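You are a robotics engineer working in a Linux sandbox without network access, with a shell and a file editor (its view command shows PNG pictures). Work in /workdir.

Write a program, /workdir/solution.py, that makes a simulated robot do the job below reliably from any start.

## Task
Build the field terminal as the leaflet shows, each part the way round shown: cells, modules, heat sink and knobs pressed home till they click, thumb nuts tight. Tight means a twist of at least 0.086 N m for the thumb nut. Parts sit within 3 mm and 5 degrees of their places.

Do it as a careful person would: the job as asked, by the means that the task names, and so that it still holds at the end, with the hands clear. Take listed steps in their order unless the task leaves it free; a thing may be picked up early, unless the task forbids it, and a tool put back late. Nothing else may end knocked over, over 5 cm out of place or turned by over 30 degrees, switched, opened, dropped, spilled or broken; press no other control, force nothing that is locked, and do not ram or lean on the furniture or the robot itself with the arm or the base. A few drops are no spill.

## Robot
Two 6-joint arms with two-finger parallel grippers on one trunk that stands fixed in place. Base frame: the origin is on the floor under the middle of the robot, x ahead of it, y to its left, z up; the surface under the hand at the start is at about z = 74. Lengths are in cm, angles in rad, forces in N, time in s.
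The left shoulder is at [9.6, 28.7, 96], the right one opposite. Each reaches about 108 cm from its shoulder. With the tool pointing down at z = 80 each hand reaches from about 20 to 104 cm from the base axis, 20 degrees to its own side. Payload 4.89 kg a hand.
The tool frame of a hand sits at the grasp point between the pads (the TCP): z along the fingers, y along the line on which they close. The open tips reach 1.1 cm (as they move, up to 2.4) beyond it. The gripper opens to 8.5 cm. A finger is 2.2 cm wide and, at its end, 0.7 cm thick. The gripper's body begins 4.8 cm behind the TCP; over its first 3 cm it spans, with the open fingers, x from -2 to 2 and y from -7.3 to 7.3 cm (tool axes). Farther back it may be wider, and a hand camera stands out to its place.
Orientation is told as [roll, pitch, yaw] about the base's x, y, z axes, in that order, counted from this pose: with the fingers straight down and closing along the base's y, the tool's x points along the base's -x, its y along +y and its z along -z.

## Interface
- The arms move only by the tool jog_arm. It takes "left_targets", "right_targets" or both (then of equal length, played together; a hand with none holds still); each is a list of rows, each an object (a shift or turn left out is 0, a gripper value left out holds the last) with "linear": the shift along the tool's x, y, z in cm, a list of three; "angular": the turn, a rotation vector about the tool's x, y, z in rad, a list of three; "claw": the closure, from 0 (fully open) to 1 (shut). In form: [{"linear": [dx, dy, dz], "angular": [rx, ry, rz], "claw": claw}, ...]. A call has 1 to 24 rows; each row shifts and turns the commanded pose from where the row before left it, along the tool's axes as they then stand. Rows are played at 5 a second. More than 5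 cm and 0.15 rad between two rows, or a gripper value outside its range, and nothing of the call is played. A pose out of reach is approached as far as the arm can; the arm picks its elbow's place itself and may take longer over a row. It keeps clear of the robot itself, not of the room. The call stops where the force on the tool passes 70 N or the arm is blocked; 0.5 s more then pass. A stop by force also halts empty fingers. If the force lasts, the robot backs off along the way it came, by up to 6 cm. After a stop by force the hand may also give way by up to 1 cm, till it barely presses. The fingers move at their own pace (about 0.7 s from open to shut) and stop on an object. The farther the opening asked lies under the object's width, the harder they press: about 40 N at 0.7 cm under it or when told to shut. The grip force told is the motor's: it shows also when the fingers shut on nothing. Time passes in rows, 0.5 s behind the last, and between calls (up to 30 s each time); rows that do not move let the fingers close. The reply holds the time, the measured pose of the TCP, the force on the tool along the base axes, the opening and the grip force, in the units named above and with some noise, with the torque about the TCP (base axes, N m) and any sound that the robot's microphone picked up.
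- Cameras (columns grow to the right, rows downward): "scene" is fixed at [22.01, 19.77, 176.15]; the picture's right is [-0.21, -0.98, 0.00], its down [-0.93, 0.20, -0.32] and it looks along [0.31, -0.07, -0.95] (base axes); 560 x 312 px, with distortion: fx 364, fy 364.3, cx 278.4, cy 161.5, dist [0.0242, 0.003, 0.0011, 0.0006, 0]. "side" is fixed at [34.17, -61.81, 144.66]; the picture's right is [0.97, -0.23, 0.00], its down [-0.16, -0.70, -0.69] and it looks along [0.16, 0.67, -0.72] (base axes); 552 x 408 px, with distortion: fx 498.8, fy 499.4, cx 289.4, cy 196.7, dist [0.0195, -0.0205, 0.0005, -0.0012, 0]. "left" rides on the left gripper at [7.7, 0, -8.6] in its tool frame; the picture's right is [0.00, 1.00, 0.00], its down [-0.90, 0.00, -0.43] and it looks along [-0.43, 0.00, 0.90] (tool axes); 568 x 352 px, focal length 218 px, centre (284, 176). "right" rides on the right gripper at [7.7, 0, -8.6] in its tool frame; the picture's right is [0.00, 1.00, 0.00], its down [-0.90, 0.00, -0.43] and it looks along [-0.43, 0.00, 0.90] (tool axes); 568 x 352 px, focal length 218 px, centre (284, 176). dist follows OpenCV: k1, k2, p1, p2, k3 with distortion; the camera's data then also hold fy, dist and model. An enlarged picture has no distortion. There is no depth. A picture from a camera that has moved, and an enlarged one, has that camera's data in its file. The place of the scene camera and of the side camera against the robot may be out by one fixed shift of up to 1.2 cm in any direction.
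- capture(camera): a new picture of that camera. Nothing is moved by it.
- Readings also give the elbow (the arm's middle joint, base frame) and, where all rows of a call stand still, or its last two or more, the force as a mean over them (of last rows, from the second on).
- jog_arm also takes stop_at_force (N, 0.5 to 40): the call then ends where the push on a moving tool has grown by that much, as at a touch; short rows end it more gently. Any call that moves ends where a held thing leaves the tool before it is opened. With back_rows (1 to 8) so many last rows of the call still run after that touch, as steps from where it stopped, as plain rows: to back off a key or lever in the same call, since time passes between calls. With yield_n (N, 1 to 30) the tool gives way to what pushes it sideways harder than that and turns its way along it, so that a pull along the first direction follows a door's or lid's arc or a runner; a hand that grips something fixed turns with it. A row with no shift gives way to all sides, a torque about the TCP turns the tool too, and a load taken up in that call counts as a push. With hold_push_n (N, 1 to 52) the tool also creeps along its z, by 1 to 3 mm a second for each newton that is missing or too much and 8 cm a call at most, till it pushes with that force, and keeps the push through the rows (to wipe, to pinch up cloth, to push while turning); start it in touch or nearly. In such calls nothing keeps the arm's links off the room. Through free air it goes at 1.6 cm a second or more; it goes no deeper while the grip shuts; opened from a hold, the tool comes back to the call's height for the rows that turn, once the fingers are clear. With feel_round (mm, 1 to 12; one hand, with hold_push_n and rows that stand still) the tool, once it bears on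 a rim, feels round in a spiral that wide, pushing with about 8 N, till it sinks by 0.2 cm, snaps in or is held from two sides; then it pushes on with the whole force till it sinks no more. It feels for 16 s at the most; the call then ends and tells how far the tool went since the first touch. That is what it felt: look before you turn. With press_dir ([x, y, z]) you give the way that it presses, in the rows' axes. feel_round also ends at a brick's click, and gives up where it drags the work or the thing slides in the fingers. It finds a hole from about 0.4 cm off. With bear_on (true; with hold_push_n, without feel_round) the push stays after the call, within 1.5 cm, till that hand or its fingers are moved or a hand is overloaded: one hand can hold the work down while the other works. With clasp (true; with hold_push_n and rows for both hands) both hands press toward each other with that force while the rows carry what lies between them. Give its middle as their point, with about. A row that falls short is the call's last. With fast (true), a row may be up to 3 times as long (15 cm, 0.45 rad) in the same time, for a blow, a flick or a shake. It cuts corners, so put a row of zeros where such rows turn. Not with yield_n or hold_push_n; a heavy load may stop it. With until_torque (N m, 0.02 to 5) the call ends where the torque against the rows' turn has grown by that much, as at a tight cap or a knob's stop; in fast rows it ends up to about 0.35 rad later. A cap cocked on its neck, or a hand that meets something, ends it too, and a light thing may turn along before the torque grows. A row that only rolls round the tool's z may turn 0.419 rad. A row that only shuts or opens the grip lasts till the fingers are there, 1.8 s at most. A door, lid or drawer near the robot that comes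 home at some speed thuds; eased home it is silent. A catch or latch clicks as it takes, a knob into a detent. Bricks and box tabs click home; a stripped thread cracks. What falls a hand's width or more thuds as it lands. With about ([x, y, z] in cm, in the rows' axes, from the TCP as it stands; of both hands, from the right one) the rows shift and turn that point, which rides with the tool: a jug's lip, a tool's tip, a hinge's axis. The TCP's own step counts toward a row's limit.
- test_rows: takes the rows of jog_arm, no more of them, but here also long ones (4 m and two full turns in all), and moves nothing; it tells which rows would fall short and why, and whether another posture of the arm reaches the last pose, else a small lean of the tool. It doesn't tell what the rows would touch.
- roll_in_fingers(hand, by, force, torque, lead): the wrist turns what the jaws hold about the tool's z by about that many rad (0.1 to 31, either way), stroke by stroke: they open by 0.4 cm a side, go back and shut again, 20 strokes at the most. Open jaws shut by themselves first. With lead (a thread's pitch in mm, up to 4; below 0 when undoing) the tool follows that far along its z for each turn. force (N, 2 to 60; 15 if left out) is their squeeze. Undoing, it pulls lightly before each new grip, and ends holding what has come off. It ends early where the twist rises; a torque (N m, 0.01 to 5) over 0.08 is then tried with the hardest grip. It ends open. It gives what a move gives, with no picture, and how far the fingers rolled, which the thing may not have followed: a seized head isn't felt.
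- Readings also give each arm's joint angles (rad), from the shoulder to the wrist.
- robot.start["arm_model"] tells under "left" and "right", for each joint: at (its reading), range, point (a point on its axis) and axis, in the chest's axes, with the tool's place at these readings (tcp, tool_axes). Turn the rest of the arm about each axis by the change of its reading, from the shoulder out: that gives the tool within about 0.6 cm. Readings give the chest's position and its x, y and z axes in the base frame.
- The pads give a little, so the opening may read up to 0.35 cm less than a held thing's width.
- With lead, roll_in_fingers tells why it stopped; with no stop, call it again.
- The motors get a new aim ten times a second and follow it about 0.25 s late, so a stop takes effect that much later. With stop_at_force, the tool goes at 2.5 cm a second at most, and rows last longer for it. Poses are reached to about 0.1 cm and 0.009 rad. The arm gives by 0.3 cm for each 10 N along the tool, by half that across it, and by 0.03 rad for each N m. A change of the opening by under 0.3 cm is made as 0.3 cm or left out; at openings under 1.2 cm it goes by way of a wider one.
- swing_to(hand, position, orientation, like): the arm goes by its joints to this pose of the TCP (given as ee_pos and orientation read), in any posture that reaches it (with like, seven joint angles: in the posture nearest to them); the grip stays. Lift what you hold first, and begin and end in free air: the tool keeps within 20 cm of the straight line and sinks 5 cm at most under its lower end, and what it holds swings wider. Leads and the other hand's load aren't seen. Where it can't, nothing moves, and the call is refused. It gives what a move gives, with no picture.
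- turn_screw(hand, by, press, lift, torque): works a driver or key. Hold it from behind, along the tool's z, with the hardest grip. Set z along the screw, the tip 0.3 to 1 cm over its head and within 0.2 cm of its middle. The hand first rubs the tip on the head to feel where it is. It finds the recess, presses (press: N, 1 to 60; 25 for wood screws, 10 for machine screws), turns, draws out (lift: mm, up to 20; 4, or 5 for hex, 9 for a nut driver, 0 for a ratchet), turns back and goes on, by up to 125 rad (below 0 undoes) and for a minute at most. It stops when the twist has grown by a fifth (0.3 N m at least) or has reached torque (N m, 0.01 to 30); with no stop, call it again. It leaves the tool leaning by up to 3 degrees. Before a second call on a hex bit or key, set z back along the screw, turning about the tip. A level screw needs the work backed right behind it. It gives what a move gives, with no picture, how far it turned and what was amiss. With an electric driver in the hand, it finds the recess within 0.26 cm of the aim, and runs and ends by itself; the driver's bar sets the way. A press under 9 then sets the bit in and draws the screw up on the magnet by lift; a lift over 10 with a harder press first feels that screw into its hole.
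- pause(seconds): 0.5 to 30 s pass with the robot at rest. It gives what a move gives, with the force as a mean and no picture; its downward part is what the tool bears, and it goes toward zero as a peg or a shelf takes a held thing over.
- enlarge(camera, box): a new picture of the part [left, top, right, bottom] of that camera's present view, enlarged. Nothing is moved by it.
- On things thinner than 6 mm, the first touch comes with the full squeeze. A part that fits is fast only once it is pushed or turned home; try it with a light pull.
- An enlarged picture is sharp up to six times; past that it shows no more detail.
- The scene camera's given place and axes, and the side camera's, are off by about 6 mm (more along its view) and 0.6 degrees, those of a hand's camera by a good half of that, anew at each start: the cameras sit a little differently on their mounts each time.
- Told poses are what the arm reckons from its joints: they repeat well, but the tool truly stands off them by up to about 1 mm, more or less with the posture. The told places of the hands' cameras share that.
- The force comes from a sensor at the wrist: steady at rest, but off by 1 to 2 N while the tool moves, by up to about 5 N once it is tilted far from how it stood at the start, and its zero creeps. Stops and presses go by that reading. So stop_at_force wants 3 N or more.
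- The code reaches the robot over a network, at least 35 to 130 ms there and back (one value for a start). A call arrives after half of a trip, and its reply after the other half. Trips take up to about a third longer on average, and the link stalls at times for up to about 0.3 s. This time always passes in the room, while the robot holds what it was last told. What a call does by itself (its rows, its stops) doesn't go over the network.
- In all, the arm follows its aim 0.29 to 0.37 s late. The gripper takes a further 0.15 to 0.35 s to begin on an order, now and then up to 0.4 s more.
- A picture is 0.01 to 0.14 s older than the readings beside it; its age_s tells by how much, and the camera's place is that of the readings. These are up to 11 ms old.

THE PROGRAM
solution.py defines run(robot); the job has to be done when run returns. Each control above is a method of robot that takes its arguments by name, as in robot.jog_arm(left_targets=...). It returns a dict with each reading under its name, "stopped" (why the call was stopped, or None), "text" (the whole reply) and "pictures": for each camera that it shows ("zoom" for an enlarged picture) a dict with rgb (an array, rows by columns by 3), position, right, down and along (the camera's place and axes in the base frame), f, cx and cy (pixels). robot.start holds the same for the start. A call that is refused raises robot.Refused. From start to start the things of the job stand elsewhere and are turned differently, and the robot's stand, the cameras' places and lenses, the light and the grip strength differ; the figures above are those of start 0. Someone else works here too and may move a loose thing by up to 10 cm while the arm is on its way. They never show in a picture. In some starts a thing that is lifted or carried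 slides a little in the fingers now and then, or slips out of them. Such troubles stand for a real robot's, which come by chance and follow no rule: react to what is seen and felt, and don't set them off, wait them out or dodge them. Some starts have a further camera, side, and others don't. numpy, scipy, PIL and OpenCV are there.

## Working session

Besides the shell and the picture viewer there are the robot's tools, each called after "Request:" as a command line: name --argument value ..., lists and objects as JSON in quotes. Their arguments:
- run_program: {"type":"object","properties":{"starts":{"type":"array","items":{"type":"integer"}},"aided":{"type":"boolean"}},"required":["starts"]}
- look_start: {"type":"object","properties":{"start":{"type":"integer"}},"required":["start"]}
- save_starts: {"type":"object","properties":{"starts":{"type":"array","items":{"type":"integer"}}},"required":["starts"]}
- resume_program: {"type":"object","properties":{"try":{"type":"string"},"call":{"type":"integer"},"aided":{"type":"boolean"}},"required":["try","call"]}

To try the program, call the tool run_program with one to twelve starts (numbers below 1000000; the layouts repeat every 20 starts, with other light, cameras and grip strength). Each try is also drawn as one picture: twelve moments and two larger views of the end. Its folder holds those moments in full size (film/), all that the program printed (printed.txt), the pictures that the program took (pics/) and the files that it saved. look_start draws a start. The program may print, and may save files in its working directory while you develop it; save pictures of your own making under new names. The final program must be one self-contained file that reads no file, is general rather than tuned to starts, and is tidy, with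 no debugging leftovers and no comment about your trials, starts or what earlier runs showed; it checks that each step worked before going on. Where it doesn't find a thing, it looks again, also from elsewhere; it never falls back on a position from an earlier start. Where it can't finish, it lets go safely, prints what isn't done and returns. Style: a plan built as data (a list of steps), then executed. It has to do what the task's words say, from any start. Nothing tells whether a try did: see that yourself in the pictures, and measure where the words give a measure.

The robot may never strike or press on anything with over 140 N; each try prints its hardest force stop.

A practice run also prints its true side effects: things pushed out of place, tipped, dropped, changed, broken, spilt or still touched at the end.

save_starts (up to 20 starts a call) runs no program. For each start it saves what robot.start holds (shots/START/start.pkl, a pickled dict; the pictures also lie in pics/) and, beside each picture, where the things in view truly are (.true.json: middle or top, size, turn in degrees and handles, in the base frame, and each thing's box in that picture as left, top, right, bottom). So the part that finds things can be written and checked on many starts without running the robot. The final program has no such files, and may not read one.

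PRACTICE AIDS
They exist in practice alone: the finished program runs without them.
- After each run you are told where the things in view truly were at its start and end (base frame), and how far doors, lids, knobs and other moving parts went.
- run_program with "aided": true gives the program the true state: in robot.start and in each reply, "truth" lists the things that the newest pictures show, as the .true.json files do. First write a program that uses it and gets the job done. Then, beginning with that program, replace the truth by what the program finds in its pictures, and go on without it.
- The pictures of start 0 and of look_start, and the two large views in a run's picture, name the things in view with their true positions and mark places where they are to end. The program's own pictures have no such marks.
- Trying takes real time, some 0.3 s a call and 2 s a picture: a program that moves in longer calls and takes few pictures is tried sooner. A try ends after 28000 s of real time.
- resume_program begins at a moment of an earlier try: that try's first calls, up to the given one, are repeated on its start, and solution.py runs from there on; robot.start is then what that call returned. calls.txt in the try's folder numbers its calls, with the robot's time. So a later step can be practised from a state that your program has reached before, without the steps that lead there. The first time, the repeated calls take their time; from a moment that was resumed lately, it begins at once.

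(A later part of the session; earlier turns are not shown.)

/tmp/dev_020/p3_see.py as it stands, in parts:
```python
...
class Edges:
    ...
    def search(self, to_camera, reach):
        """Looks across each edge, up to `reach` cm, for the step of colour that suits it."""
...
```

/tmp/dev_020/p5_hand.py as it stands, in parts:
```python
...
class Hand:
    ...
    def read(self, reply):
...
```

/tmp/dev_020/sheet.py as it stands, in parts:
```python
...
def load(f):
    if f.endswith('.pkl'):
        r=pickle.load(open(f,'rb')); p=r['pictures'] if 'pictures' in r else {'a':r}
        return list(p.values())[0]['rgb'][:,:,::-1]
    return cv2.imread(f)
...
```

View /tmp/a.jpg

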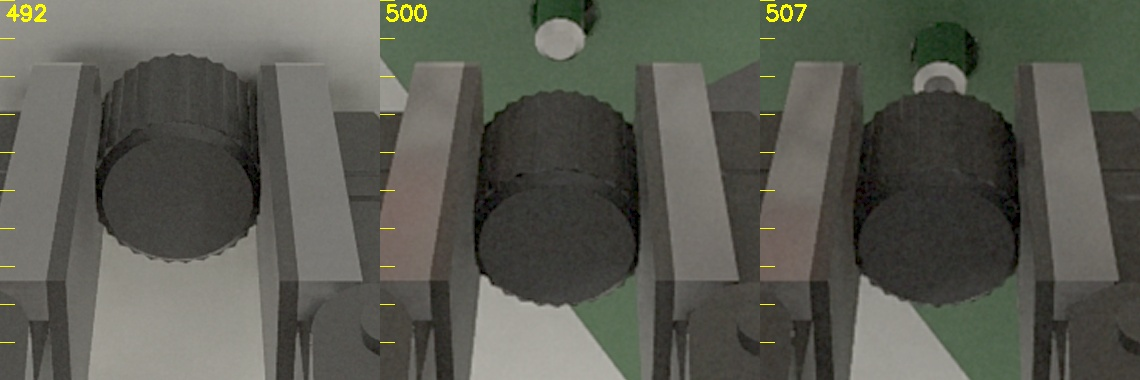

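```bash
cd /workdir; cat > /tmp/k5.py <<'E'
import glob,re,numpy as np,collections
D=collections.defaultdict(list)
for f in sorted(glob.glob('/workdir/runs/0[12]*/notes.txt')):
    run=f.split('/')[3]
    if run[:3] not in('015','018','020','022'): continue
    cur=None; k=0; lines=open(f).read().split('\n'); big=[]
    for i,l in enumerate(lines):
        m=re.search(r'===== (.*)',l)
        if m: cur=re.sub(r' \d|front |back ','',m.group(1))
        if ' shut ' in l: k=0
        if '  load ' in l:
            k+=1
            v=[np.array(x.split(),float) for x in re.findall(r'\[([-\d. ]+)\]',l)]; s=re.findall(r'/(\d\.\d+)',l)
            if k==2 and len(v)==4:
                d=np.hypot(*v[0][:2]); D[cur].append(d)
                t=next((x for x in lines[i:i+8] if 'touch [' in x),'')
                if d>0.07 or np.abs(v[3]).max()>0.05: print(run[:3]+run[9:],l.split()[0],cur,re.sub(' +',' ',l.split('load')[1]),'T',re.sub(' +',' ',t.split('touch')[-1])[:20])
for k,v in D.items(): v=np.array(v); print(k,len(v),np.percentile(v,[50,75,90]).round(2),(v>.07).sum())
E
python3 /tmp/k5.py
```

```text
01820 [130 processor module  [ 0.13 0.02 -0. ]/0.76 [ 0.04 0.01 -0.11]/0.80 [ 0.04 0.02 -0.11]/0.78 [0. 0.01 0. ] T  [-0.05 -0.04 0.31] 
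01820 [199 cell  [-0.11 -0.06 -0. ]/0.95 [-0.07 -0.06 -0.07]/0.92 [-0.14 -0.06 0.03]/0.94 [-0. 0.01 0. ] T  [0.04 0.01 0.63] [ 
01820 [231 speaker  [-0.13 -0.06 -0. ]/0.97 [ 0.02 -0.02 -0.21]/0.98 [ 0.01 -0.02 -0.15]/0.94 [ 0.02 -0.05 -0. ] T  [ 0.04 -0.06 0.06] 
01820 [317 display  [0.07 0.04 0. ]/0.98 [0.03 0.04 0.06]/0.99 [0.04 0.04 0.06]/1.00 [-0.01 -0. -0. ] T  [0.04 0.05 0.08] [-
01820 [466 thumb nut  [ 0.08 0.04 -0. ]/0.97 [ 0.07 -0. -0.05]/0.98 [ 0.07 -0.08 -0.12]/0.98 [-0.02 0.01 0. ] T  [-0.03 -0. 0.49] [-
01820 [592 thumb nut  [-0.07 -0.06 -0. ]/0.86 [-0.01 -0.06 -0.07]/0.87 [ 0.05 -0.06 -0.13]/0.84 [ 0. -0.02 -0. ] T  [-0.03 -0.03 0.53] 
01821 [233 speaker  [-0.02 -0.01 -0. ]/0.99 [-0. -0.01 -0.03]/0.99 [ 0. -0.01 0. ]/0.95 [ 0.01 -0.06 -0. ] T  [0.01 0. 0.03] [ 0.
01823 [100 radio module  [ 0. -0.11 0. ]/0.96 [ 0. -0.02 0.13]/0.95 [-0.02 -0.22 -0.12]/0.98 [-0.04 0.03 -0.01] T  [ 0.05 -0.01 0.12] 
01823 [130 processor module  [ 0.03 -0.08 -0. ]/0.98 [ 0.02 -0.08 0.02]/0.99 [ 0.03 -0.09 0.01]/0.98 [-0.01 -0.01 -0. ] T  [0.06 0. 0.18] [0.5
01823 [164 cell  [-0.05 -0.08 -0. ]/0.97 [-0.04 -0.08 -0.02]/0.97 [-0.06 -0.08 0. ]/0.97 [-0. 0. -0.] T  [-0.01 -0.02 0.7 ] 
01823 [193 cell  [ 0.04 -0.1 0. ]/0.91 [ 0.01 -0.1 0.04]/0.94 [-0.03 -0.1 0.1 ]/0.93 [-0. 0.01 0. ] T  [-0. 0.01 0.66] [ 0
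01823 [278 heat sink  [0.08 0. 0. ]/0.97 [ 0.04 -0. 0.07]/0.98 [0.08 0. 0.02]/0.97 [ 0. -0.01 0. ] T  [0.06 0.06 0.24] [ 
01823 [578 thumb nut  [ 0.01 -0. -0. ]/0.81 [-0.01 -0.01 0.03]/0.82 [ 0.27 0.05 -0.23]/0.50 [ 0.03 -0.16 -0. ] T  [ 0.03 -0.03 0.51] 
01824 [132 processor module  [ 0.06 -0.06 0. ]/0.93 [ 0.05 -0.05 -0. ]/0.93 [ 0.09 -0.08 0.05]/0.93 [-0.03 -0. 0.01] T  [0.05 0.02 0.15] [-
01824 [226 cell  [-0.08 -0.04 0. ]/0.94 [-0.06 -0.04 -0.03]/0.94 [-0.11 -0.04 0.04]/0.94 [-0. 0.01 0. ] T  [ 0.03 -0.05 0.65] 
01824 [283 heat sink  [ 0.15 0.01 -0.01]/0.77 [-0.03 0. -0.39]/0.97 [ 0.04 -0. -0.44]/0.98 [-0. -0.03 0. ] T  [-0. 0.02 0.24] [-1
01824 [439 knob  [-0.04 0.07 -0. ]/0.96 [ 0.02 0.05 -0.09]/0.94 [ 0.03 0.09 -0.1 ]/0.98 [ 0.04 0.01 -0. ] T  [-0.04 -0.02 0.12] 
01824 [546 thumb nut  [ 0.02 0.05 -0. ]/0.84 [ 0.03 0.04 -0.03]/0.83 [ 0.33 -0.05 -0.32]/0.42 [-0.05 -0.15 0. ] T  [-0.05 0.05 0.51] [
01824 [589 thumb nut  [-0.06 0.06 -0. ]/0.88 [-0.05 0.03 0.05]/0.87 [-0.05 0.13 -0.06]/0.88 [ 0.03 -0.01 0. ] T  [0.01 0.04 0.49] [0
01825 [224 speaker  [-0.01 -0.08 -0. ]/0.99 [-0.01 -0.01 -0.1 ]/0.99 [ 0. -0.02 -0.04]/0.97 [ 0.05 -0.01 0. ] T  [0.01 0.02 0.07] [ 
01825 [296 display  [ 0.04 -0.06 -0. ]/1.00 [ 0.03 -0.06 0. ]/1.00 [ 0.05 -0.06 -0.01]/1.00 [0. 0. 0.] T  [ 0.05 -0.02 0.05] 
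01825 [325 keyboard  [-0.06 -0.04 -0. ]/0.98 [-0.05 -0.04 -0.01]/0.98 [-0.06 -0.04 -0.01]/0.98 [0. 0. 0.] T  [ 0.02 0.01 -0.05] 
01827 [100 radio module  [-0.03 -0.1 0. ]/0.97 [-0.03 -0.05 -0.07]/0.97 [-0.05 -0.09 0. ]/0.98 [0.01 0.02 0.01] T  [-0.01 0. 0.23] [-0
01827 [144 processor module  [ 0.09 -0.09 -0. ]/0.96 [ 0.07 -0.09 0.03]/0.96 [ 0.11 -0.09 -0.04]/0.96 [ 0.01 -0. 0.01] T  [ 0.01 -0.01 0.17] 
01827 [236 cell  [-0.03 -0.08 0. ]/0.92 [-0.01 -0.08 0.04]/0.93 [-0.02 -0.08 0.02]/0.92 [-0. 0. 0.] T  [ 0.02 -0.02 0.62] 
01827 [446 keyboard  [ 0.09 -0.04 0.01]/0.98 [ 0.07 -0.04 0.02]/0.98 [ 0.08 -0.04 0.02]/0.98 [-0. -0. 0.] T  [ 0.02 -0.04 0.03] 
01827 [659 thumb nut  [ 0.05 -0.07 -0. ]/0.95 [ 0.02 -0.06 0.03]/0.96 [ 0.09 -0.07 -0.03]/0.97 [-0. -0.03 -0. ] T  [0.02 0.04 0.47] [ 
01829 [226 speaker  [ 0.02 -0.02 -0. ]/0.99 [ 0. -0.03 0.03]/0.99 [ 0.05 -0.02 0. ]/0.96 [ 0.01 -0.06 0. ] T  [-0. 0.01 0.04] [0.
01829 [357 face plate  [-0.08 -0.03 -0.01]/0.77 [-0.07 -0.03 -0.02]/0.77 [-0.09 -0.03 -0.01]/0.77 [-0. -0. -0.01] T  [0.01 0.03 0.37] [-
01829 [487 thumb nut  [-0.03 0.01 -0. ]/0.83 [ 0.01 0.02 -0.06]/0.83 [ 0.27 0.08 -0.31]/0.43 [ 0.01 -0.13 0. ] T  [0.02 0.03 0.42] [ 
01830 [107 radio module  [-0.03 0.07 0. ]/0.95 [-0.03 0.05 -0.02]/0.94 [-0.02 -0.03 -0.11]/0.95 [-0.02 -0. 0.01] T  [-0.03 0. 0.11] [ 0
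01830 [341 keyboard  [0.01 0.11 0.01]/0.96 [0.02 0.11 0.01]/0.96 [0.02 0.11 0.02]/0.96 [0. 0. 0.] T  [-0. -0.01 -0.01] [
01831 [308 keyboard  [-0.07 0.01 0.01]/0.98 [-0.06 0.01 0.02]/0.98 [-0.06 0.01 0.01]/0.98 [-0.01 0. -0. ] T  [ 0.01 -0.01 0. ] [
01831 [341 face plate  [-0.01 0.1 0.01]/0.86 [-0.02 0.08 0.02]/0.85 [-0.02 0.09 0.02]/0.84 [-0. -0. -0.] T  [ 0.02 -0.02 0.4 ] 
01832 [164 cell  [-0.1 -0.03 0. ]/0.94 [-0.1 -0.03 0.01]/0.94 [-0.11 -0.03 0.03]/0.95 [-0. -0.01 -0. ] T  [-0.01 -0. 0.59] [1
01832 [436 thumb nut  [ 0.01 -0.01 0. ]/0.86 [ 0.01 -0.01 -0.01]/0.86 [ 0.18 -0.02 -0.12]/0.99 [-0. -0.08 -0. ] T  [ 0.01 -0.02 0.45] 
01832 [554 thumb nut  [-0.01 0.03 -0. ]/0.83 [-0. 0.03 -0.01]/0.84 [ 0.23 0.1 -0.25]/0.47 [ 0.04 -0.13 0. ] T  [-0.01 0.03 0.41] [
01833 [272 heat sink  [-0.02 0.14 -0. ]/0.52 [-0.02 0.03 -0.46]/0.92 [-0. -0.05 -0.42]/0.96 [-0.06 -0.02 -0.01] T  [0.06 0.04 0.27] [-
01833 [365 face plate  [-0.06 0.04 -0.01]/0.79 [-0.05 0.04 -0.01]/0.79 [-0.06 0.06 0. ]/0.79 [-0.01 -0. -0.01] T  [ 0.02 -0. 0.52] [-
01833 [487 thumb nut  [ 0.02 -0.01 -0. ]/0.83 [ 0.02 -0.01 0. ]/0.84 [-0.33 -0.14 -0.13]/0.34 [-0.07 -0.04 -0. ] T  [ 0.02 -0.01 0.43] 
01834 [149 processor module  [-0.02 -0.09 -0. ]/0.96 [ 0.01 -0.08 -0.04]/0.96 [ 0.02 -0.06 -0.2 ]/0.93 [0.02 0.05 0. ] T  [0.02 0.04 0.24] [0
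01834 [457 knob  [ 0.02 -0.1 -0. ]/0.99 [ 0.04 -0.05 -0.06]/0.94 [ 0.03 -0.1 -0.02]/1.00 [-0. 0.01 -0. ] T  [-0.01 -0.04 0.15] 
01834 [595 thumb nut  [ 0.07 0.01 -0. ]/0.96 [ 0.06 0. -0.01]/0.96 [ 0.09 -0.04 -0.05]/0.96 [-0.01 -0.01 0. ] T  [ 0. -0.03 0.42] [0
02055 [249 speaker  [ 0. -0.01 -0. ]/0.99 [ 0.02 -0.01 -0.02]/0.99 [ 0.02 -0.01 0.01]/0.96 [ 0.01 -0.06 -0. ] T  [0.02 0.03 0.05] [ 
02055 [583 thumb nut  [ 0.02 -0.05 0. ]/0.82 [0. 0.01 0.08]/0.82 [ 0.05 -0.23 -0.16]/0.47 [-0.12 -0.02 -0. ] T  [-0.02 0.02 0.41] [
02060 [201 cell  [-0.02 -0.07 -0. ]/0.96 [ 0.01 -0.07 -0.06]/0.96 [ 0.03 -0.07 -0.09]/0.96 [ 0. -0. 0.] T  [0.05 0. 0.69] [-0.
02060 [305 display  [ 0.01 0.07 -0. ]/1.00 [ 0.01 0.07 -0.01]/1.00 [0.01 0.07 0. ]/1.00 [ 0. 0. -0.] T  [-0.06 -0.01 -0. ] 
02060 [334 keyboard  [ 0.26 0.03 -0.04]/0.78 [-0.01 0.02 -0.36]/0.96 [-0. 0.02 -0.35]/0.96 [-0.01 -0.01 0. ] T  [0.05 0.03 0.41] [ 
02060 [509 thumb nut  [-0.01 -0. -0. ]/0.81 [ 0. -0. -0.02]/0.81 [-0.39 -0.16 -0.05]/0.34 [-0.08 -0.03 -0. ] T  [-0.02 0.01 0.55] [
02062 [163 cell  [-0.01 -0.09 0. ]/0.94 [-0.02 -0.09 0.01]/0.94 [-0.06 -0.08 0.06]/0.94 [ 0. 0.01 -0. ] T  [0. 0.01 0.65] [-1.
02062 [221 speaker  [-0.04 0. -0. ]/1.00 [-0.02 0. -0.02]/1.00 [-0.01 -0. -0. ]/0.97 [-0. -0.06 -0. ] T  [-0. 0.03 0.02] [0.
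02062 [423 thumb nut  [-0.01 -0.1 -0. ]/0.92 [ 0.02 0. -0.15]/0.93 [ 0.02 0.03 -0.15]/0.92 [ 0.03 -0. -0. ] T  [ 0.04 -0.01 0.32] 
02062 [599 thumb nut  [-0. -0.02 -0. ]/0.82 [ 0.02 -0.02 -0.03]/0.83 [-0.08 -0.08 0.07]/0.39 [ 0.01 -0.08 -0. ] T  [ 0.02 -0.02 0.48] 
02063 [100 radio module  [ 0.05 0.14 -0. ]/0.95 [ 0.05 0.02 -0.16]/0.97 [ 0.06 0.02 -0.15]/0.97 [-0.01 -0. 0.01] T  [-0.03 0.02 0.23] [
02063 [131 processor module  [0.01 0.12 0. ]/0.99 [-0.01 0.11 0.02]/0.99 [ 0.02 0.12 -0. ]/0.99 [ 0.01 -0.01 -0. ] T  [ 0.01 -0.02 0.14] 
02063 [172 cell  [-0.07 0.04 -0. ]/0.93 [-0.03 0.04 -0.07]/0.94 [-0.07 0.04 -0.01]/0.94 [-0. 0. 0.] T  [ 0.02 -0.03 0.68] 
02064 [157 cell  [-0.09 -0.02 -0. ]/0.94 [-0.04 -0.02 -0.07]/0.94 [-0.12 -0.02 0.02]/0.94 [-0. 0.01 0. ] T  [ 0.03 -0.02 0.63] 
02064 [185 cell  [-0.04 -0.06 -0. ]/0.93 [ 0. -0.06 -0.06]/0.94 [-0.01 -0.06 -0.04]/0.93 [-0. 0. 0.01] T  [ 0.04 -0.04 0.75] 
02064 [244 heat sink  [0.1 0.02 0.01]/0.97 [0.03 0.02 0.09]/0.97 [0.07 0.02 0.06]/0.97 [-0. -0.01 -0. ] T  [ 0.05 -0.01 0.18] 
02064 [289 display  [-0.05 -0.08 0. ]/1.00 [-0.03 -0.08 -0.01]/1.00 [-0.07 -0.08 0.04]/1.00 [0.01 0. 0. ] T  [0.06 0.02 0.09] [0
02064 [360 face plate  [-0.08 -0.12 0.01]/0.82 [-0.08 -0.11 0.01]/0.82 [-0.08 -0.12 0.01]/0.81 [-0. -0. -0.] T  [-0.03 0. 0.42] [-0
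02064 [448 thumb nut  [-0.09 0.11 -0. ]/0.85 [-0.08 0.03 0.11]/0.85 [-0.17 0.17 0.08]/0.39 [0.24 0.11 0. ] T  [0.01 0.03 0.37] [-
02064 [529 thumb nut  [-0.07 0.06 -0. ]/0.86 [-0.06 0.03 0.04]/0.84 [-0.08 0.16 -0.1 ]/0.85 [0.03 0.01 0. ] T  [-0.01 -0.01 0.49] 
02065 [100 radio module  [0.07 0.04 0. ]/0.98 [ 0.06 -0.03 0.09]/0.98 [ 0.08 -0.01 0.07]/0.98 [ 0.01 -0.02 -0.01] T  [0.02 0.01 0.17] [ 
02065 [128 processor module  [ 0.06 -0.05 0. ]/0.98 [ 0.03 -0.05 0.06]/0.98 [ 0.04 -0.04 0.05]/0.98 [ 0.02 -0. 0. ] T  [-0.03 -0.02 0.08] 
02065 [229 speaker  [ 0.07 -0.03 -0. ]/0.99 [ 0.07 0.03 -0.09]/1.00 [ 0.08 0.05 -0.08]/0.96 [ 0.05 -0.01 0. ] T  [0. 0.03 0.13] [0.4
02065 [288 display  [-0.01 -0.09 -0. ]/1.00 [-0.02 -0.09 -0.02]/1.00 [-0.02 -0.09 -0.02]/1.00 [ 0.01 0. -0. ] T  [0.02 0.03 0.08] [0
02066 [213 cell  [ 0.01 -0.07 0. ]/0.92 [ 0.04 -0.07 0.06]/0.92 [ 0.03 -0.07 0.04]/0.93 [ 0. 0. -0.] T  [0. 0. 0.64] [ 0.3 
02066 [414 knob  [ 0.02 -0.07 0. ]/1.00 [ 0. -0.05 0.04]/0.97 [ 0.01 -0.08 0.03]/1.00 [-0.01 0. -0. ] T  [-0. -0.04 0.19] [ 
02066 [558 thumb nut  [ 0.07 -0.02 -0. ]/0.84 [ 0.04 -0.03 0.04]/0.84 [ 0.08 0.02 -0.02]/0.84 [ 0.03 0. -0. ] T  [0.01 0.02 0.41] [0
02067 [325 keyboard  [0.12 0.01 0.01]/0.98 [0.1 0.01 0.04]/0.98 [0.11 0.01 0.03]/0.98 [-0. -0. 0.] T  [ 0. -0.03 0. ] [-0
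02069 [337 keyboard  [ 0.01 0.07 -0. ]/0.97 [ 0.01 0.07 -0. ]/0.97 [ 0.01 0.07 -0.01]/0.97 [ 0.01 -0. 0. ] T  [ 0. 0.02 -0.01] [-
02069 [426 knob  [0.08 0.04 0. ]/0.98 [-0.01 -0.01 0.17]/0.99 [-0. -0.01 0.16]/1.00 [ 0. -0.01 0. ] T  [-0.01 0.01 0.88] [
02070 [107 radio module  [ 0.06 -0.11 -0. ]/0.95 [ 0.05 -0.05 0.08]/0.94 [ 0.09 -0.22 -0.13]/0.97 [-0.03 -0.03 0.01] T  [ 0.03 -0.01 0.16] 
02070 [283 display  [0.03 0.07 0. ]/1.00 [0.02 0.06 0.02]/1.00 [0.02 0.07 0.02]/1.00 [ 0. 0. -0.] T  [0.05 0.02 0.05] [1
02070 [475 thumb nut  [ 0.07 -0.04 -0. ]/0.78 [-0.01 -0.03 0.12]/0.78 [-0.37 -0.07 0.15]/0.36 [-0.02 -0.07 -0. ] T  [-0. 0.02 0.83] [0.
02070 [561 thumb nut  [ 0.02 0. -0. ]/0.83 [-0.01 0.01 0.04]/0.84 [ 0.26 -0.08 -0.22]/0.46 [-0.06 -0.14 0. ] T  [0.01 0. 0.82] [1.1
02273 [209 cell  [-0.09 -0.03 -0. ]/0.95 [-0.06 -0.03 -0.04]/0.93 [-0.08 -0.03 -0.01]/0.95 [-0. -0. 0.] T  [-0.01 -0.01 0.67] 
02273 [236 speaker  [-0.04 0.07 -0. ]/0.96 [ 0.03 0.01 -0.14]/0.98 [ 0.06 -0.03 -0.16]/0.95 [-0.04 -0.04 -0. ] T  [-0.02 0.01 0.63] [
02273 [293 display  [-0.09 0.02 0. ]/1.00 [-0.03 0.02 0.09]/1.00 [-0.07 0.02 0.04]/1.00 [ 0. 0. -0.] T  [0.01 0.05 0.06] [-
02273 [321 keyboard  [-0.09 0.04 0.01]/0.98 [-0.09 0.04 0. ]/0.98 [-0.09 0.04 0.01]/0.98 [-0. -0. -0.] T  [-0.01 -0.04 0.01] 
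02273 [560 thumb nut  [ 0.01 0.04 -0. ]/0.82 [0. 0.04 0.02]/0.82 [-0.27 0.15 0.27]/0.16 [-0. -0.09 0. ] T  [0.01 0.02 0.47] [-
02275 [144 processor module  [-0.03 -0.1 0. ]/0.83 [ 0. -0.09 0.04]/0.83 [ 0.02 -0.09 0.06]/0.79 [ 0.01 0.01 -0. ] T  [-0.02 -0.03 0.13] 
02275 [278 heat sink  [ 0.07 -0.01 0.01]/0.98 [ 0.08 -0.01 0.02]/0.98 [ 0.09 -0.01 0.04]/0.98 [0. 0.01 0. ] T  [-0. -0.04 0.21] [-
02275 [503 thumb nut  [ 0.05 0. -0. ]/0.84 [0.01 0.03 0.07]/0.84 [-0.21 0.07 0.26]/0.24 [-0.08 -0.02 -0. ] T  [-0.02 -0.01 0.44] 
02281 [302 display  [-0.12 -0.03 -0. ]/1.00 [-0.04 -0.04 -0.13]/1.00 [-0.1 -0.04 -0.04]/1.00 [ 0. 0. -0.] T  [0.08 0.01 0. ] [-0
02281 [420 knob  [-0.1 -0.01 -0. ]/1.00 [-0.02 -0.01 -0.03]/0.67 [-0.1 -0.03 -0.03]/1.00 [ 0. -0. -0.] T  [ 0.04 -0. 0.14] [-
02281 [449 thumb nut  [ 0.07 -0.01 -0. ]/0.99 [-0. -0.01 0.1 ]/0.98 [ 0.11 -0.01 -0.01]/0.99 [-0. -0.02 0. ] T  [-0.02 0.03 0.43] [
02281 [491 thumb nut  [ 0.08 0.07 -0. ]/0.80 [0.01 0.06 0.1 ]/0.81 [-0.24 -0.01 0.24]/0.31 [-0.02 -0.07 0. ] T  [ 0.04 -0.02 0.42] 
02281 [530 thumb nut  [ 0.08 0.09 -0. ]/0.95 [-0. -0. 0.16]/0.93 [ 0.12 0.09 -0.02]/0.95 [-0. -0.03 0. ] T  [0. 0.04 0.64] [-1.
radio module 25 [0.05 0.07 0.11] 6
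processor module 25 [0.05 0.08 0.11] 8
cell 50 [0.05 0.07 0.09] 13
speaker 25 [0.04 0.05 0.08] 4
heat sink 25 [0.05 0.06 0.09] 5
display 24 [0.05 0.07 0.09] 8
keyboard 24 [0.05 0.07 0.11] 8
face plate 24 [0.04 0.06 0.08] 4
knob 48 [0.04 0.05 0.07] 5
thumb nut 94 [0.03 0.05 0.08] 13
```

```bash
cd /workdir; cat > /tmp/k6.py <<'E'
import glob,re,numpy as np,pickle
np.set_printoptions(precision=2,suppress=True)
rows=[]
for f in sorted(glob.glob('/workdir/runs/0[12]*/notes.txt')):
    run=f.split('/')[3]
    if run[:3] not in('018','020','022'): continue
    lines=open(f).read().split('\n'); L=None; cur=''
    for i,l in enumerate(lines):
        m=re.search(r'===== (.*)',l)
        if m: cur=m.group(1); k=0
        if 'touch [' in l and ('knob' in cur or 'nut' in cur):
            k+=1
            if L is None: L=[(a,b,{x:y for x,y in c.items() if x!='pictures' and x!='truth'}) for a,b,c in pickle.load(open(f.replace('notes.txt','log.pkl'),'rb'))[1]]
            n=int(l.split()[0][1:]); side='left' if 'left_targets' in L[n-1][1] else 'right'
            yaw=L[n-1][2][side+'_orientation'][2]; v=np.array(re.findall(r'\[([-\d. ]+)\]',l)[0].split(),float)
            c,s=np.cos(yaw),np.sin(yaw); t=(c*v[0]+s*v[1],-s*v[0]+c*v[1])
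            nxt=lines[i+1]; v2=np.array(re.findall(r'\[([-\d. ]+)\]',nxt)[0].split(),float)[2] if 'push [' in nxt else np.nan
            rows.append((run,cur[:4],k,side,yaw,*t,v[2],v2,v[0],v[1]))
pickle.dump(rows,open('/tmp/k6.pkl','wb'))
for kind,th in(('knob',.6),('thum',.7)):
    R=[r for r in rows if r[1]==kind and r[2]==1]
    ok=np.array([r[5:7] for r in R if r[7]<th]); print(kind,len(R),'ok mean',ok.mean(0),'sd',ok.std(0),'depth',np.percentile([r[7] for r in R if r[7]<th],[0,10,50,90,100]))
    for r in R:
        if r[7]>=th: print('  ',r[0],r[3],np.array(r[4:9]))
E
timeout 550 python3 /tmp/k6.py
```

```text
knob 48 ok mean [ 0.01 -0.01] sd [0.02 0.02] depth [0.05 0.09 0.15 0.21 0.24]
   018_start20 left [-0.53  0.01 -0.04  0.71  0.11]
   018_start20 left [-0.52  0.    0.01  0.74  0.15]
   018_start23 left [-0.45  0.01 -0.    0.82  0.81]
   018_start24 left [-0.58  0.02 -0.03  0.73  0.71]
   018_start27 left [-0.48  0.01  0.    0.8   0.79]
   018_start27 left [-0.48  0.    0.01  0.82  0.81]
   018_start29 right [ 0.53  0.02 -0.    0.69  0.12]
   018_start31 left [-0.48  0.01 -0.    0.81  0.8 ]
   018_start32 left [-0.06  0.01  0.01  0.83  0.82]
   020_start55 left [-0.65  0.01 -0.03  0.77  0.76]
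   020_start55 left [-0.65 -0.02 -0.03  0.71  0.15]
   020_start60 left [-0.52  0.01 -0.03  0.81  0.8 ]
   020_start60 left [-0.52  0.03 -0.01  0.77  0.76]
   020_start65 left [-0.56  0.04 -0.    0.68  0.09]
   020_start67 left [-0.48  0.04 -0.03  0.64  0.19]
   020_start69 left [-0.52 -0.01  0.    0.88  0.87]
   020_start70 right [ 0.52  0.01 -0.03  0.71  0.13]
thum 95 ok mean [-0.  0.] sd [0.02 0.02] depth [0.32 0.39 0.46 0.51 0.64]
   018_start20 left [-0.53 -0.   -0.01  0.87  0.85]
   020_start70 left [-0.53 -0.01  0.02  0.83  0.82]
   020_start70 left [-0.54  0.    0.01  0.73  0.38]
   020_start70 left [-0.53  0.01  0.01  0.82  0.48]
   022_start81 left [-0.53 -0.04 -0.    0.89  0.61]
```

```bash
cd /workdir; cat > /tmp/k7.py <<'E'
import glob,re,numpy as np
for f in sorted(glob.glob('/workdir/runs/0[12]*/notes.txt')):
    run=f.split('/')[3]
    if run[:3] not in('016','018','020','022'): continue
    cur=''; G={}; order=[]
    for l in open(f):
        m=re.search(r'===== (.*)',l)
        if m: cur=m.group(1)
        n=l.split()[0]
        if ' stray ' in l:
            b=re.findall(r'\[([-\d. ]+)\]',l); r=re.sub(r'\[[^\]]*\]','',l).split()
            G.setdefault(n,[]).append((float(r[1]),float(r[2]),np.array(b[1].split(),float)))
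        if 'located' in l:
            p=np.array(re.findall(r'\[([-\d. ]+)\]',l)[0].split(),float); s=''
            for k,v in G.items():
                best=max(v,key=lambda x:x[1]*x[0]**.3); s+=f" {'*' if np.linalg.norm(best[2]-p)<1 else ''}{best[0]:.2f}/{best[1]:.2f}"
            print(run[:3]+run[9:],cur[:7],p[2],s[:150]); G={}
E
python3 /tmp/k7.py | head -90
```

```text
02062 thumb n 74.52  0.32/0.40 0.30/0.36 0.31/0.51 0.25/0.52 0.26/0.47 *0.89/0.85
02063 speaker 74.73  *0.79/0.76
02063 thumb n 74.81  0.32/0.38 0.28/0.21 0.31/0.37 *0.30/0.42 0.29/0.41 0.29/0.41 0.31/0.40 0.31/0.37 0.31/0.34 0.33/0.29 0.43/0.05
02063 thumb n 74.75  *0.93/0.86
02063 thumb n 74.52  *0.93/0.84
02069 back ce 74.94  *0.93/0.77
02070 radio m 74.66  *0.73/0.97
02273 front c 74.94  *0.93/0.96
02275 thumb n 74.47  0.30/0.39 0.29/0.38 0.29/0.24 0.30/0.32 0.31/0.36 0.31/0.38 *0.92/0.58 0.29/0.34Traceback (most recent call last):
  File "/tmp/k7.py", line 9, in <module>
    n=l.split()[0]
      ~~~~~~~~~^^^
IndexError: list index out of range
```

```bash
cd /workdir; cat > /tmp/k8.py <<'E'
import glob,re,numpy as np,pickle
np.set_printoptions(precision=2,suppress=True,linewidth=200)
V=lambda l,k=0: np.array(re.findall(r'\[([-\d. ]+)\]',l)[k].split(),float)
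out=[]
for f in sorted(glob.glob('/workdir/runs/0[12]*/notes.txt')):
    run=f.split('/')[3]
    if run[:3] not in('018','020','022'): continue
    lines=open(f).read().split('\n'); cur=''
    L=[(a,b,{x:y for x,y in c.items() if x!='pictures'}) for a,b,c in pickle.load(open(f.replace('notes.txt','log.pkl'),'rb'))[1]]
    for i,l in enumerate(lines):
        m=re.search(r'===== (.*)',l)
        if m: cur=m.group(1); k=0
        if 'touch [' in l and 'knob' in cur:
            k+=1
            n=int(l.split()[0][1:]); side='left' if 'left_targets' in L[n-1][1] else 'right'
            yaw=L[n-1][2][side+'_orientation'][2]; c,s=np.cos(yaw),np.sin(yaw); T=lambda v:np.array((c*v[0]+s*v[1],-s*v[0]+c*v[1]))
            v=V(l); f1=V(l,1); nxt=lines[i+1]
            if v[2]>.45:
                w=V(nxt); f2=V(nxt,1); ld=[x for x in lines[i-6:i] if '  load ' in x][-1]; pn=[x for x in lines[i-6:i] if '  pin ' in x][-1]
                print(run[:3]+run[9:],cur,k,side[0],f'{yaw:.1f}','touch',T(v),v[2],'push',T(w),w[2],'F',T(f2),'load',T(V(ld)),'pin',V(pn)[:3])
E
timeout 550 python3 /tmp/k8.py
```

```text
01820 knob 1 1 l -0.5 touch [ 0.01 -0.04] 0.71 push [ 0.05 -0.03] 0.11 F [-3.84 -2.15] load [-0.02  0.02] pin [-0.01  0.01  0.01]
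01820 knob 2 1 l -0.5 touch [0.   0.01] 0.74 push [ 0.01 -0.03] 0.15 F [-2.24 -1.52] load [ 0.01 -0.06] pin [0.   0.   0.01]
01823 knob 1 1 l -0.4 touch [ 0.01 -0.  ] 0.82 push [0.   0.01] 0.81 F [-2.09  0.66] load [-0.03 -0.03] pin [ 0.03 -0.01  0.  ]
01824 knob 1 1 l -0.6 touch [ 0.02 -0.03] 0.73 push [ 0.01 -0.03] 0.71 F [-3.14 -0.49] load [-0.02  0.02] pin [-0.02  0.02  0.  ]
01827 knob 1 1 l -0.5 touch [0.01 0.  ] 0.8 push [0.01 0.  ] 0.79 F [-2.18 -0.36] load [-0.01 -0.04] pin [-0.02 -0.03  0.  ]
01827 knob 2 1 l -0.5 touch [0.   0.01] 0.82 push [0.   0.01] 0.81 F [-1.82 -0.61] load [-0.03 -0.04] pin [-0.05  0.   -0.02]
01829 knob 1 1 r 0.5 touch [ 0.02 -0.  ] 0.69 push [0.04 0.  ] 0.12 F [-1.99 -0.23] load [-0.    0.01] pin [0.03 0.01 0.01]
01831 knob 1 1 l -0.5 touch [ 0.01 -0.  ] 0.81 push [ 0.   -0.01] 0.8 F [-2.5  -0.39] load [ 0.02 -0.04] pin [-0.01  0.   -0.04]
01832 knob 2 1 l -0.1 touch [0.01 0.01] 0.83 push [0.01 0.01] 0.82 F [-1.83  0.49] load [-0.03  0.03] pin [ 0.03 -0.04  0.03]
01832 knob 2 2 l -0.1 touch [-0.05  0.02] 0.83 push [-0.02 -0.02] 0.28 F [-1.93  0.48] load [ 0.01 -0.03] pin [ 0.01 -0.03 -0.  ]
02055 knob 1 1 l -0.7 touch [ 0.01 -0.03] 0.77 push [ 0.01 -0.02] 0.76 F [-3.01  0.97] load [-0.03 -0.03] pin [-0.   -0.03  0.01]
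02055 knob 1 2 l -0.7 touch [-0.01  0.  ] 0.78 push [-0.02 -0.02] 0.22 F [-1.21  0.59] load [ 0.01 -0.03] pin [0.01 0.   0.  ]
02055 knob 2 1 l -0.6 touch [-0.02 -0.03] 0.71 push [0. 0.] 0.15 F [-2.04  0.71] load [-0.06  0.  ] pin [ 0.   -0.01 -0.01]
02060 knob 1 1 l -0.5 touch [ 0.01 -0.03] 0.81 push [ 0.01 -0.02] 0.8 F [-2.63  1.37] load [-0.02 -0.01] pin [ 0.04  0.03 -0.  ]
02060 knob 1 2 l -0.5 touch [-0.01  0.  ] 0.82 push [-0.02 -0.  ] 0.18 F [-2.29  1.  ] load [ 0.01 -0.04] pin [0.04 0.04 0.01]
02060 knob 2 1 l -0.5 touch [ 0.03 -0.01] 0.77 push [0.03 0.01] 0.76 F [-1.71  0.99] load [ 0.02 -0.02] pin [ 0.04  0.02 -0.01]
02065 knob 2 1 l -0.6 touch [ 0.04 -0.  ] 0.68 push [ 0.08 -0.02] 0.09 F [-2.22  1.08] load [0.04 0.04] pin [ 0.02 -0.04  0.02]
02067 knob 2 1 l -0.5 touch [ 0.04 -0.03] 0.64 push [0.   0.01] 0.19 F [2.57 1.78] load [0.06 0.01] pin [-0.01 -0.01  0.03]
02069 knob 2 1 l -0.5 touch [-0.01  0.  ] 0.88 push [-0.02 -0.  ] 0.87 F [-2.85 -0.26] load [0.05 0.07] pin [0.01 0.01 0.  ]
02069 knob 2 2 l -0.5 touch [-0.03 -0.01] 0.9 push [-0.03 -0.02] 0.88 F [-2.99 -0.23] load [ 0.01 -0.02] pin [0.02 0.01 0.  ]
02069 knob 2 3 l -0.5 touch [-0.04  0.01] 0.92 push [-0.05  0.01] 0.91 F [-2.39 -0.46] load [-0.01  0.02] pin [0.03 0.02 0.  ]
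02070 knob 2 1 r 0.5 touch [ 0.01 -0.03] 0.71 push [ 0.04 -0.  ] 0.13 F [-1.04 -0.21] load [-0.01  0.03] pin [ 0.05 -0.02 -0.  ]
```

```bash
cd /workdir; ls runs | tr '\n' ' '; echo; grep -h -A6 "DROPPED" runs/016_start3/notes.txt | head -40 | sed -E 's/ +/ /g' | cut -c1-140; cat /tmp/d1.py | head -30
```

```text
002_start0 003_start0 004_start0 005_start0 006_start1 007_start0 007_start1 007_start2 007_start3 008_start10 008_start11 008_start12 008_start13 008_start14 008_start15 008_start4 008_start5 008_start6 008_start7 008_start8 008_start9 009_start0 010_start18 010_start6 011_start6 012_start6 013_start6 014_start0 014_start1 014_start12 014_start14 014_start15 014_start17 014_start3 014_start8 015_start15 015_start2 015_start6 015_start8 016_start15 016_start2 016_start3 016_start6 017_start2 017_start4 017_start6 017_start7 017_start8 017_start9 018_start20 018_start21 018_start23 018_start24 018_start25 018_start27 018_start29 018_start30 018_start31 018_start32 018_start33 018_start34 019_start36 019_start39 019_start41 019_start42 019_start46 019_start48 019_start55 019_start57 019_start58 019_start63 020_start55 020_start60 020_start62 020_start63 020_start64 020_start65 020_start66 020_start67 020_start69 020_start70 021_start71 021_start72 021_start73 021_start74 021_start75 021_start76 021_start77 021_start78 021_start79 021_start81 022_start73 022_start75 022_start81 
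[148 252s] DROPPED [48.45 10.64 85.17] -0.7
[148 252s] TROUBLE dropped on purpose
[148 252s] ===== front cell
[154 260s] case [ 0.12 0.06 0.02 -0. 0. -0. ] 0.87
[154 260s] stray 0.93 [49.34 12.95 73.9 ] 0.95 [49.34 12.86 74.07] 0.01
[154 260s] stray 0.93 [49.35 12.91 73.85] 0.96 [49.35 12.86 74.06] 0.02
[154 260s] stray 0.93 [49.36 12.88 74. ] 0.95 [49.34 12.85 74.07] 0.02
--
[280 514s] DROPPED [64.01 1.77 83.87] -0.0
[280 514s] TROUBLE dropped on purpose
[280 514s] ===== speaker
[286 523s] case [-0.25 -0.21 -0.02 0. -0. 0.01] 0.4
[286 523s] stray 0.73 [58.85 -5.63 73.65] 0.52 [59.27 -5.59 74.06] 0.41
[286 523s] stray 0.71 [56.41 -5.36 73.75] 0.49 [56.28 -5.32 73.66] 0.39
[286 523s] stray 0.64 [54.84 0.95 75.6 ] 0.67 [54.71 1.27 75.59] 2.84
--
[706 1507s] DROPPED [63.22 10.41 83.72] 0.0
[706 1507s] TROUBLE dropped on purpose
[706 1507s] ===== heat sink
[712 1515s] case [-0.04 0.07 0.01 0. 0. 0. ] 0.56
[712 1515s] stray 0.86 [64.51 7.18 75.56] 0.83 [64.5 6.42 75.51] 1.71
[712 1515s] stray 0.86 [64.46 6.6 75.66] 0.79 [64.64 7.39 75.53] 1.68
[712 1515s] stray 0.84 [64.6 7.35 75.7 ] 0.75 [64.63 7.38 75.66] 0.01
--
[1056 2451s] DROPPED [50.66 -1.51 83.41] 0.0
[1056 2451s] TROUBLE dropped on purpose
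[1056 2451s] ===== display
[1062 2460s] case [-0.23 -0.03 0. -0. 0. 0.01] 0.65
[1062 2460s] stray 0.67 [46.16 -4.84 73.8 ] 0.99 [46.2 -4.8 73.94] 0.0
[1062 2460s] stray 0.62 [46.44 -4.08 74. ] 0.99 [46.21 -4.81 73.94] 0.0
[1062 2460s] stray 0.55 [48.78 -5.46 74.5 ] 0.38 [48.94 -5.39 74.93] 0.38
--
[1216 2785s] DROPPED [56.35 0.98 83.2 ] 0.0
[1216 2785s] TROUBLE dropped on purpose
[1216 2785s] ===== keyboard
[1222 2794s] case [-0.08 0.01 -0.04 0. -0. 0. ] 0.63
[1222 2794s] stray 0.59 [56.77 -4. 75.85] 0.96 [56.71 -3.3 76.21] 0.42
[1222 2794s] stray 0.58 [56.7 -4.6 75.8] 0.85 [56.62 -4.21 75.8 ] 0.42
[1222 2794s] stray 0.54 [56.9 -2.72 76.45] 0.86 [56.8 -2.39 76.62] 0.42
--
import sys,re,pickle; sys.path.insert(0,'/workdir/dev')
from lib import *
T={'radio module':'radio module','processor module':'processor module','cell':'battery cell','speaker':'round speaker','heat sink':'heat sink','display':'display unit','keyboard':'keyboard unit','face plate':'face plate','knob':'encoder knob','thumb nut':'thumb nut'}
for run in sys.argv[1:]:
    s,L=log(run); N=open(f'/workdir/runs/{run}/notes.txt').read().splitlines(); step=None; D=[]
    for l in N:
        n=int(l[1:].split()[0]) if l.startswith('[') else 0
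        if '=====' in l: step=l.split('===== ')[1].strip()
        if 'DROPPED' in l: D.append(dict(step=step,n=n,p=np.array(re.findall(r'-?[\d.]+',l.split('DROPPED')[1])[:3],float),g=0,res='ok'))
        if D and D[-1]['step']==step:
            if ' grasp (' in l: D[-1]['g']+=1
            if 'GAVE UP' in l: D[-1]['res']=l.split('GAVE UP')[1][:34]
            D[-1]['end']=n
    for d in D:
        if not d['step']: continue
        nm=[v for k,v in T.items() if k in d['step']][0]; tr=None; case=None
        for _,_,r in L[d['n']:d['n']+25]:
            for t in r.get('truth',[]):
                if t['name']=='terminal case' and case is None: case=on_table(*t['centre'][:2],np.radians(t['yaw']))
            c=[t for t in r.get('truth',[]) if t['name']==nm and np.linalg.norm(np.array(t['centre'])[:2]-d['p'][:2])<7]
            if c and tr is None: tr=min(c,key=lambda t:np.linalg.norm(np.array(t['centre'])[:2]-d['p'][:2]))
        rel=apply(inv(case),tr['centre']) if tr and case is not None else np.full(3,np.nan)
        if not (abs(rel[0])>8 or abs(rel[1])>10.5) or d['res']!='ok': print(run[:3],run[9:],d['n'],d.get('end'),d['step'],rel.round(1).tolist(),'tilt',tr and tr['tilt'],'yaw',tr and case is not None and round(np.degrees(wrap(np.radians(tr['yaw'])-heading(case)))),'grasps',d['g'],d['res'])
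```

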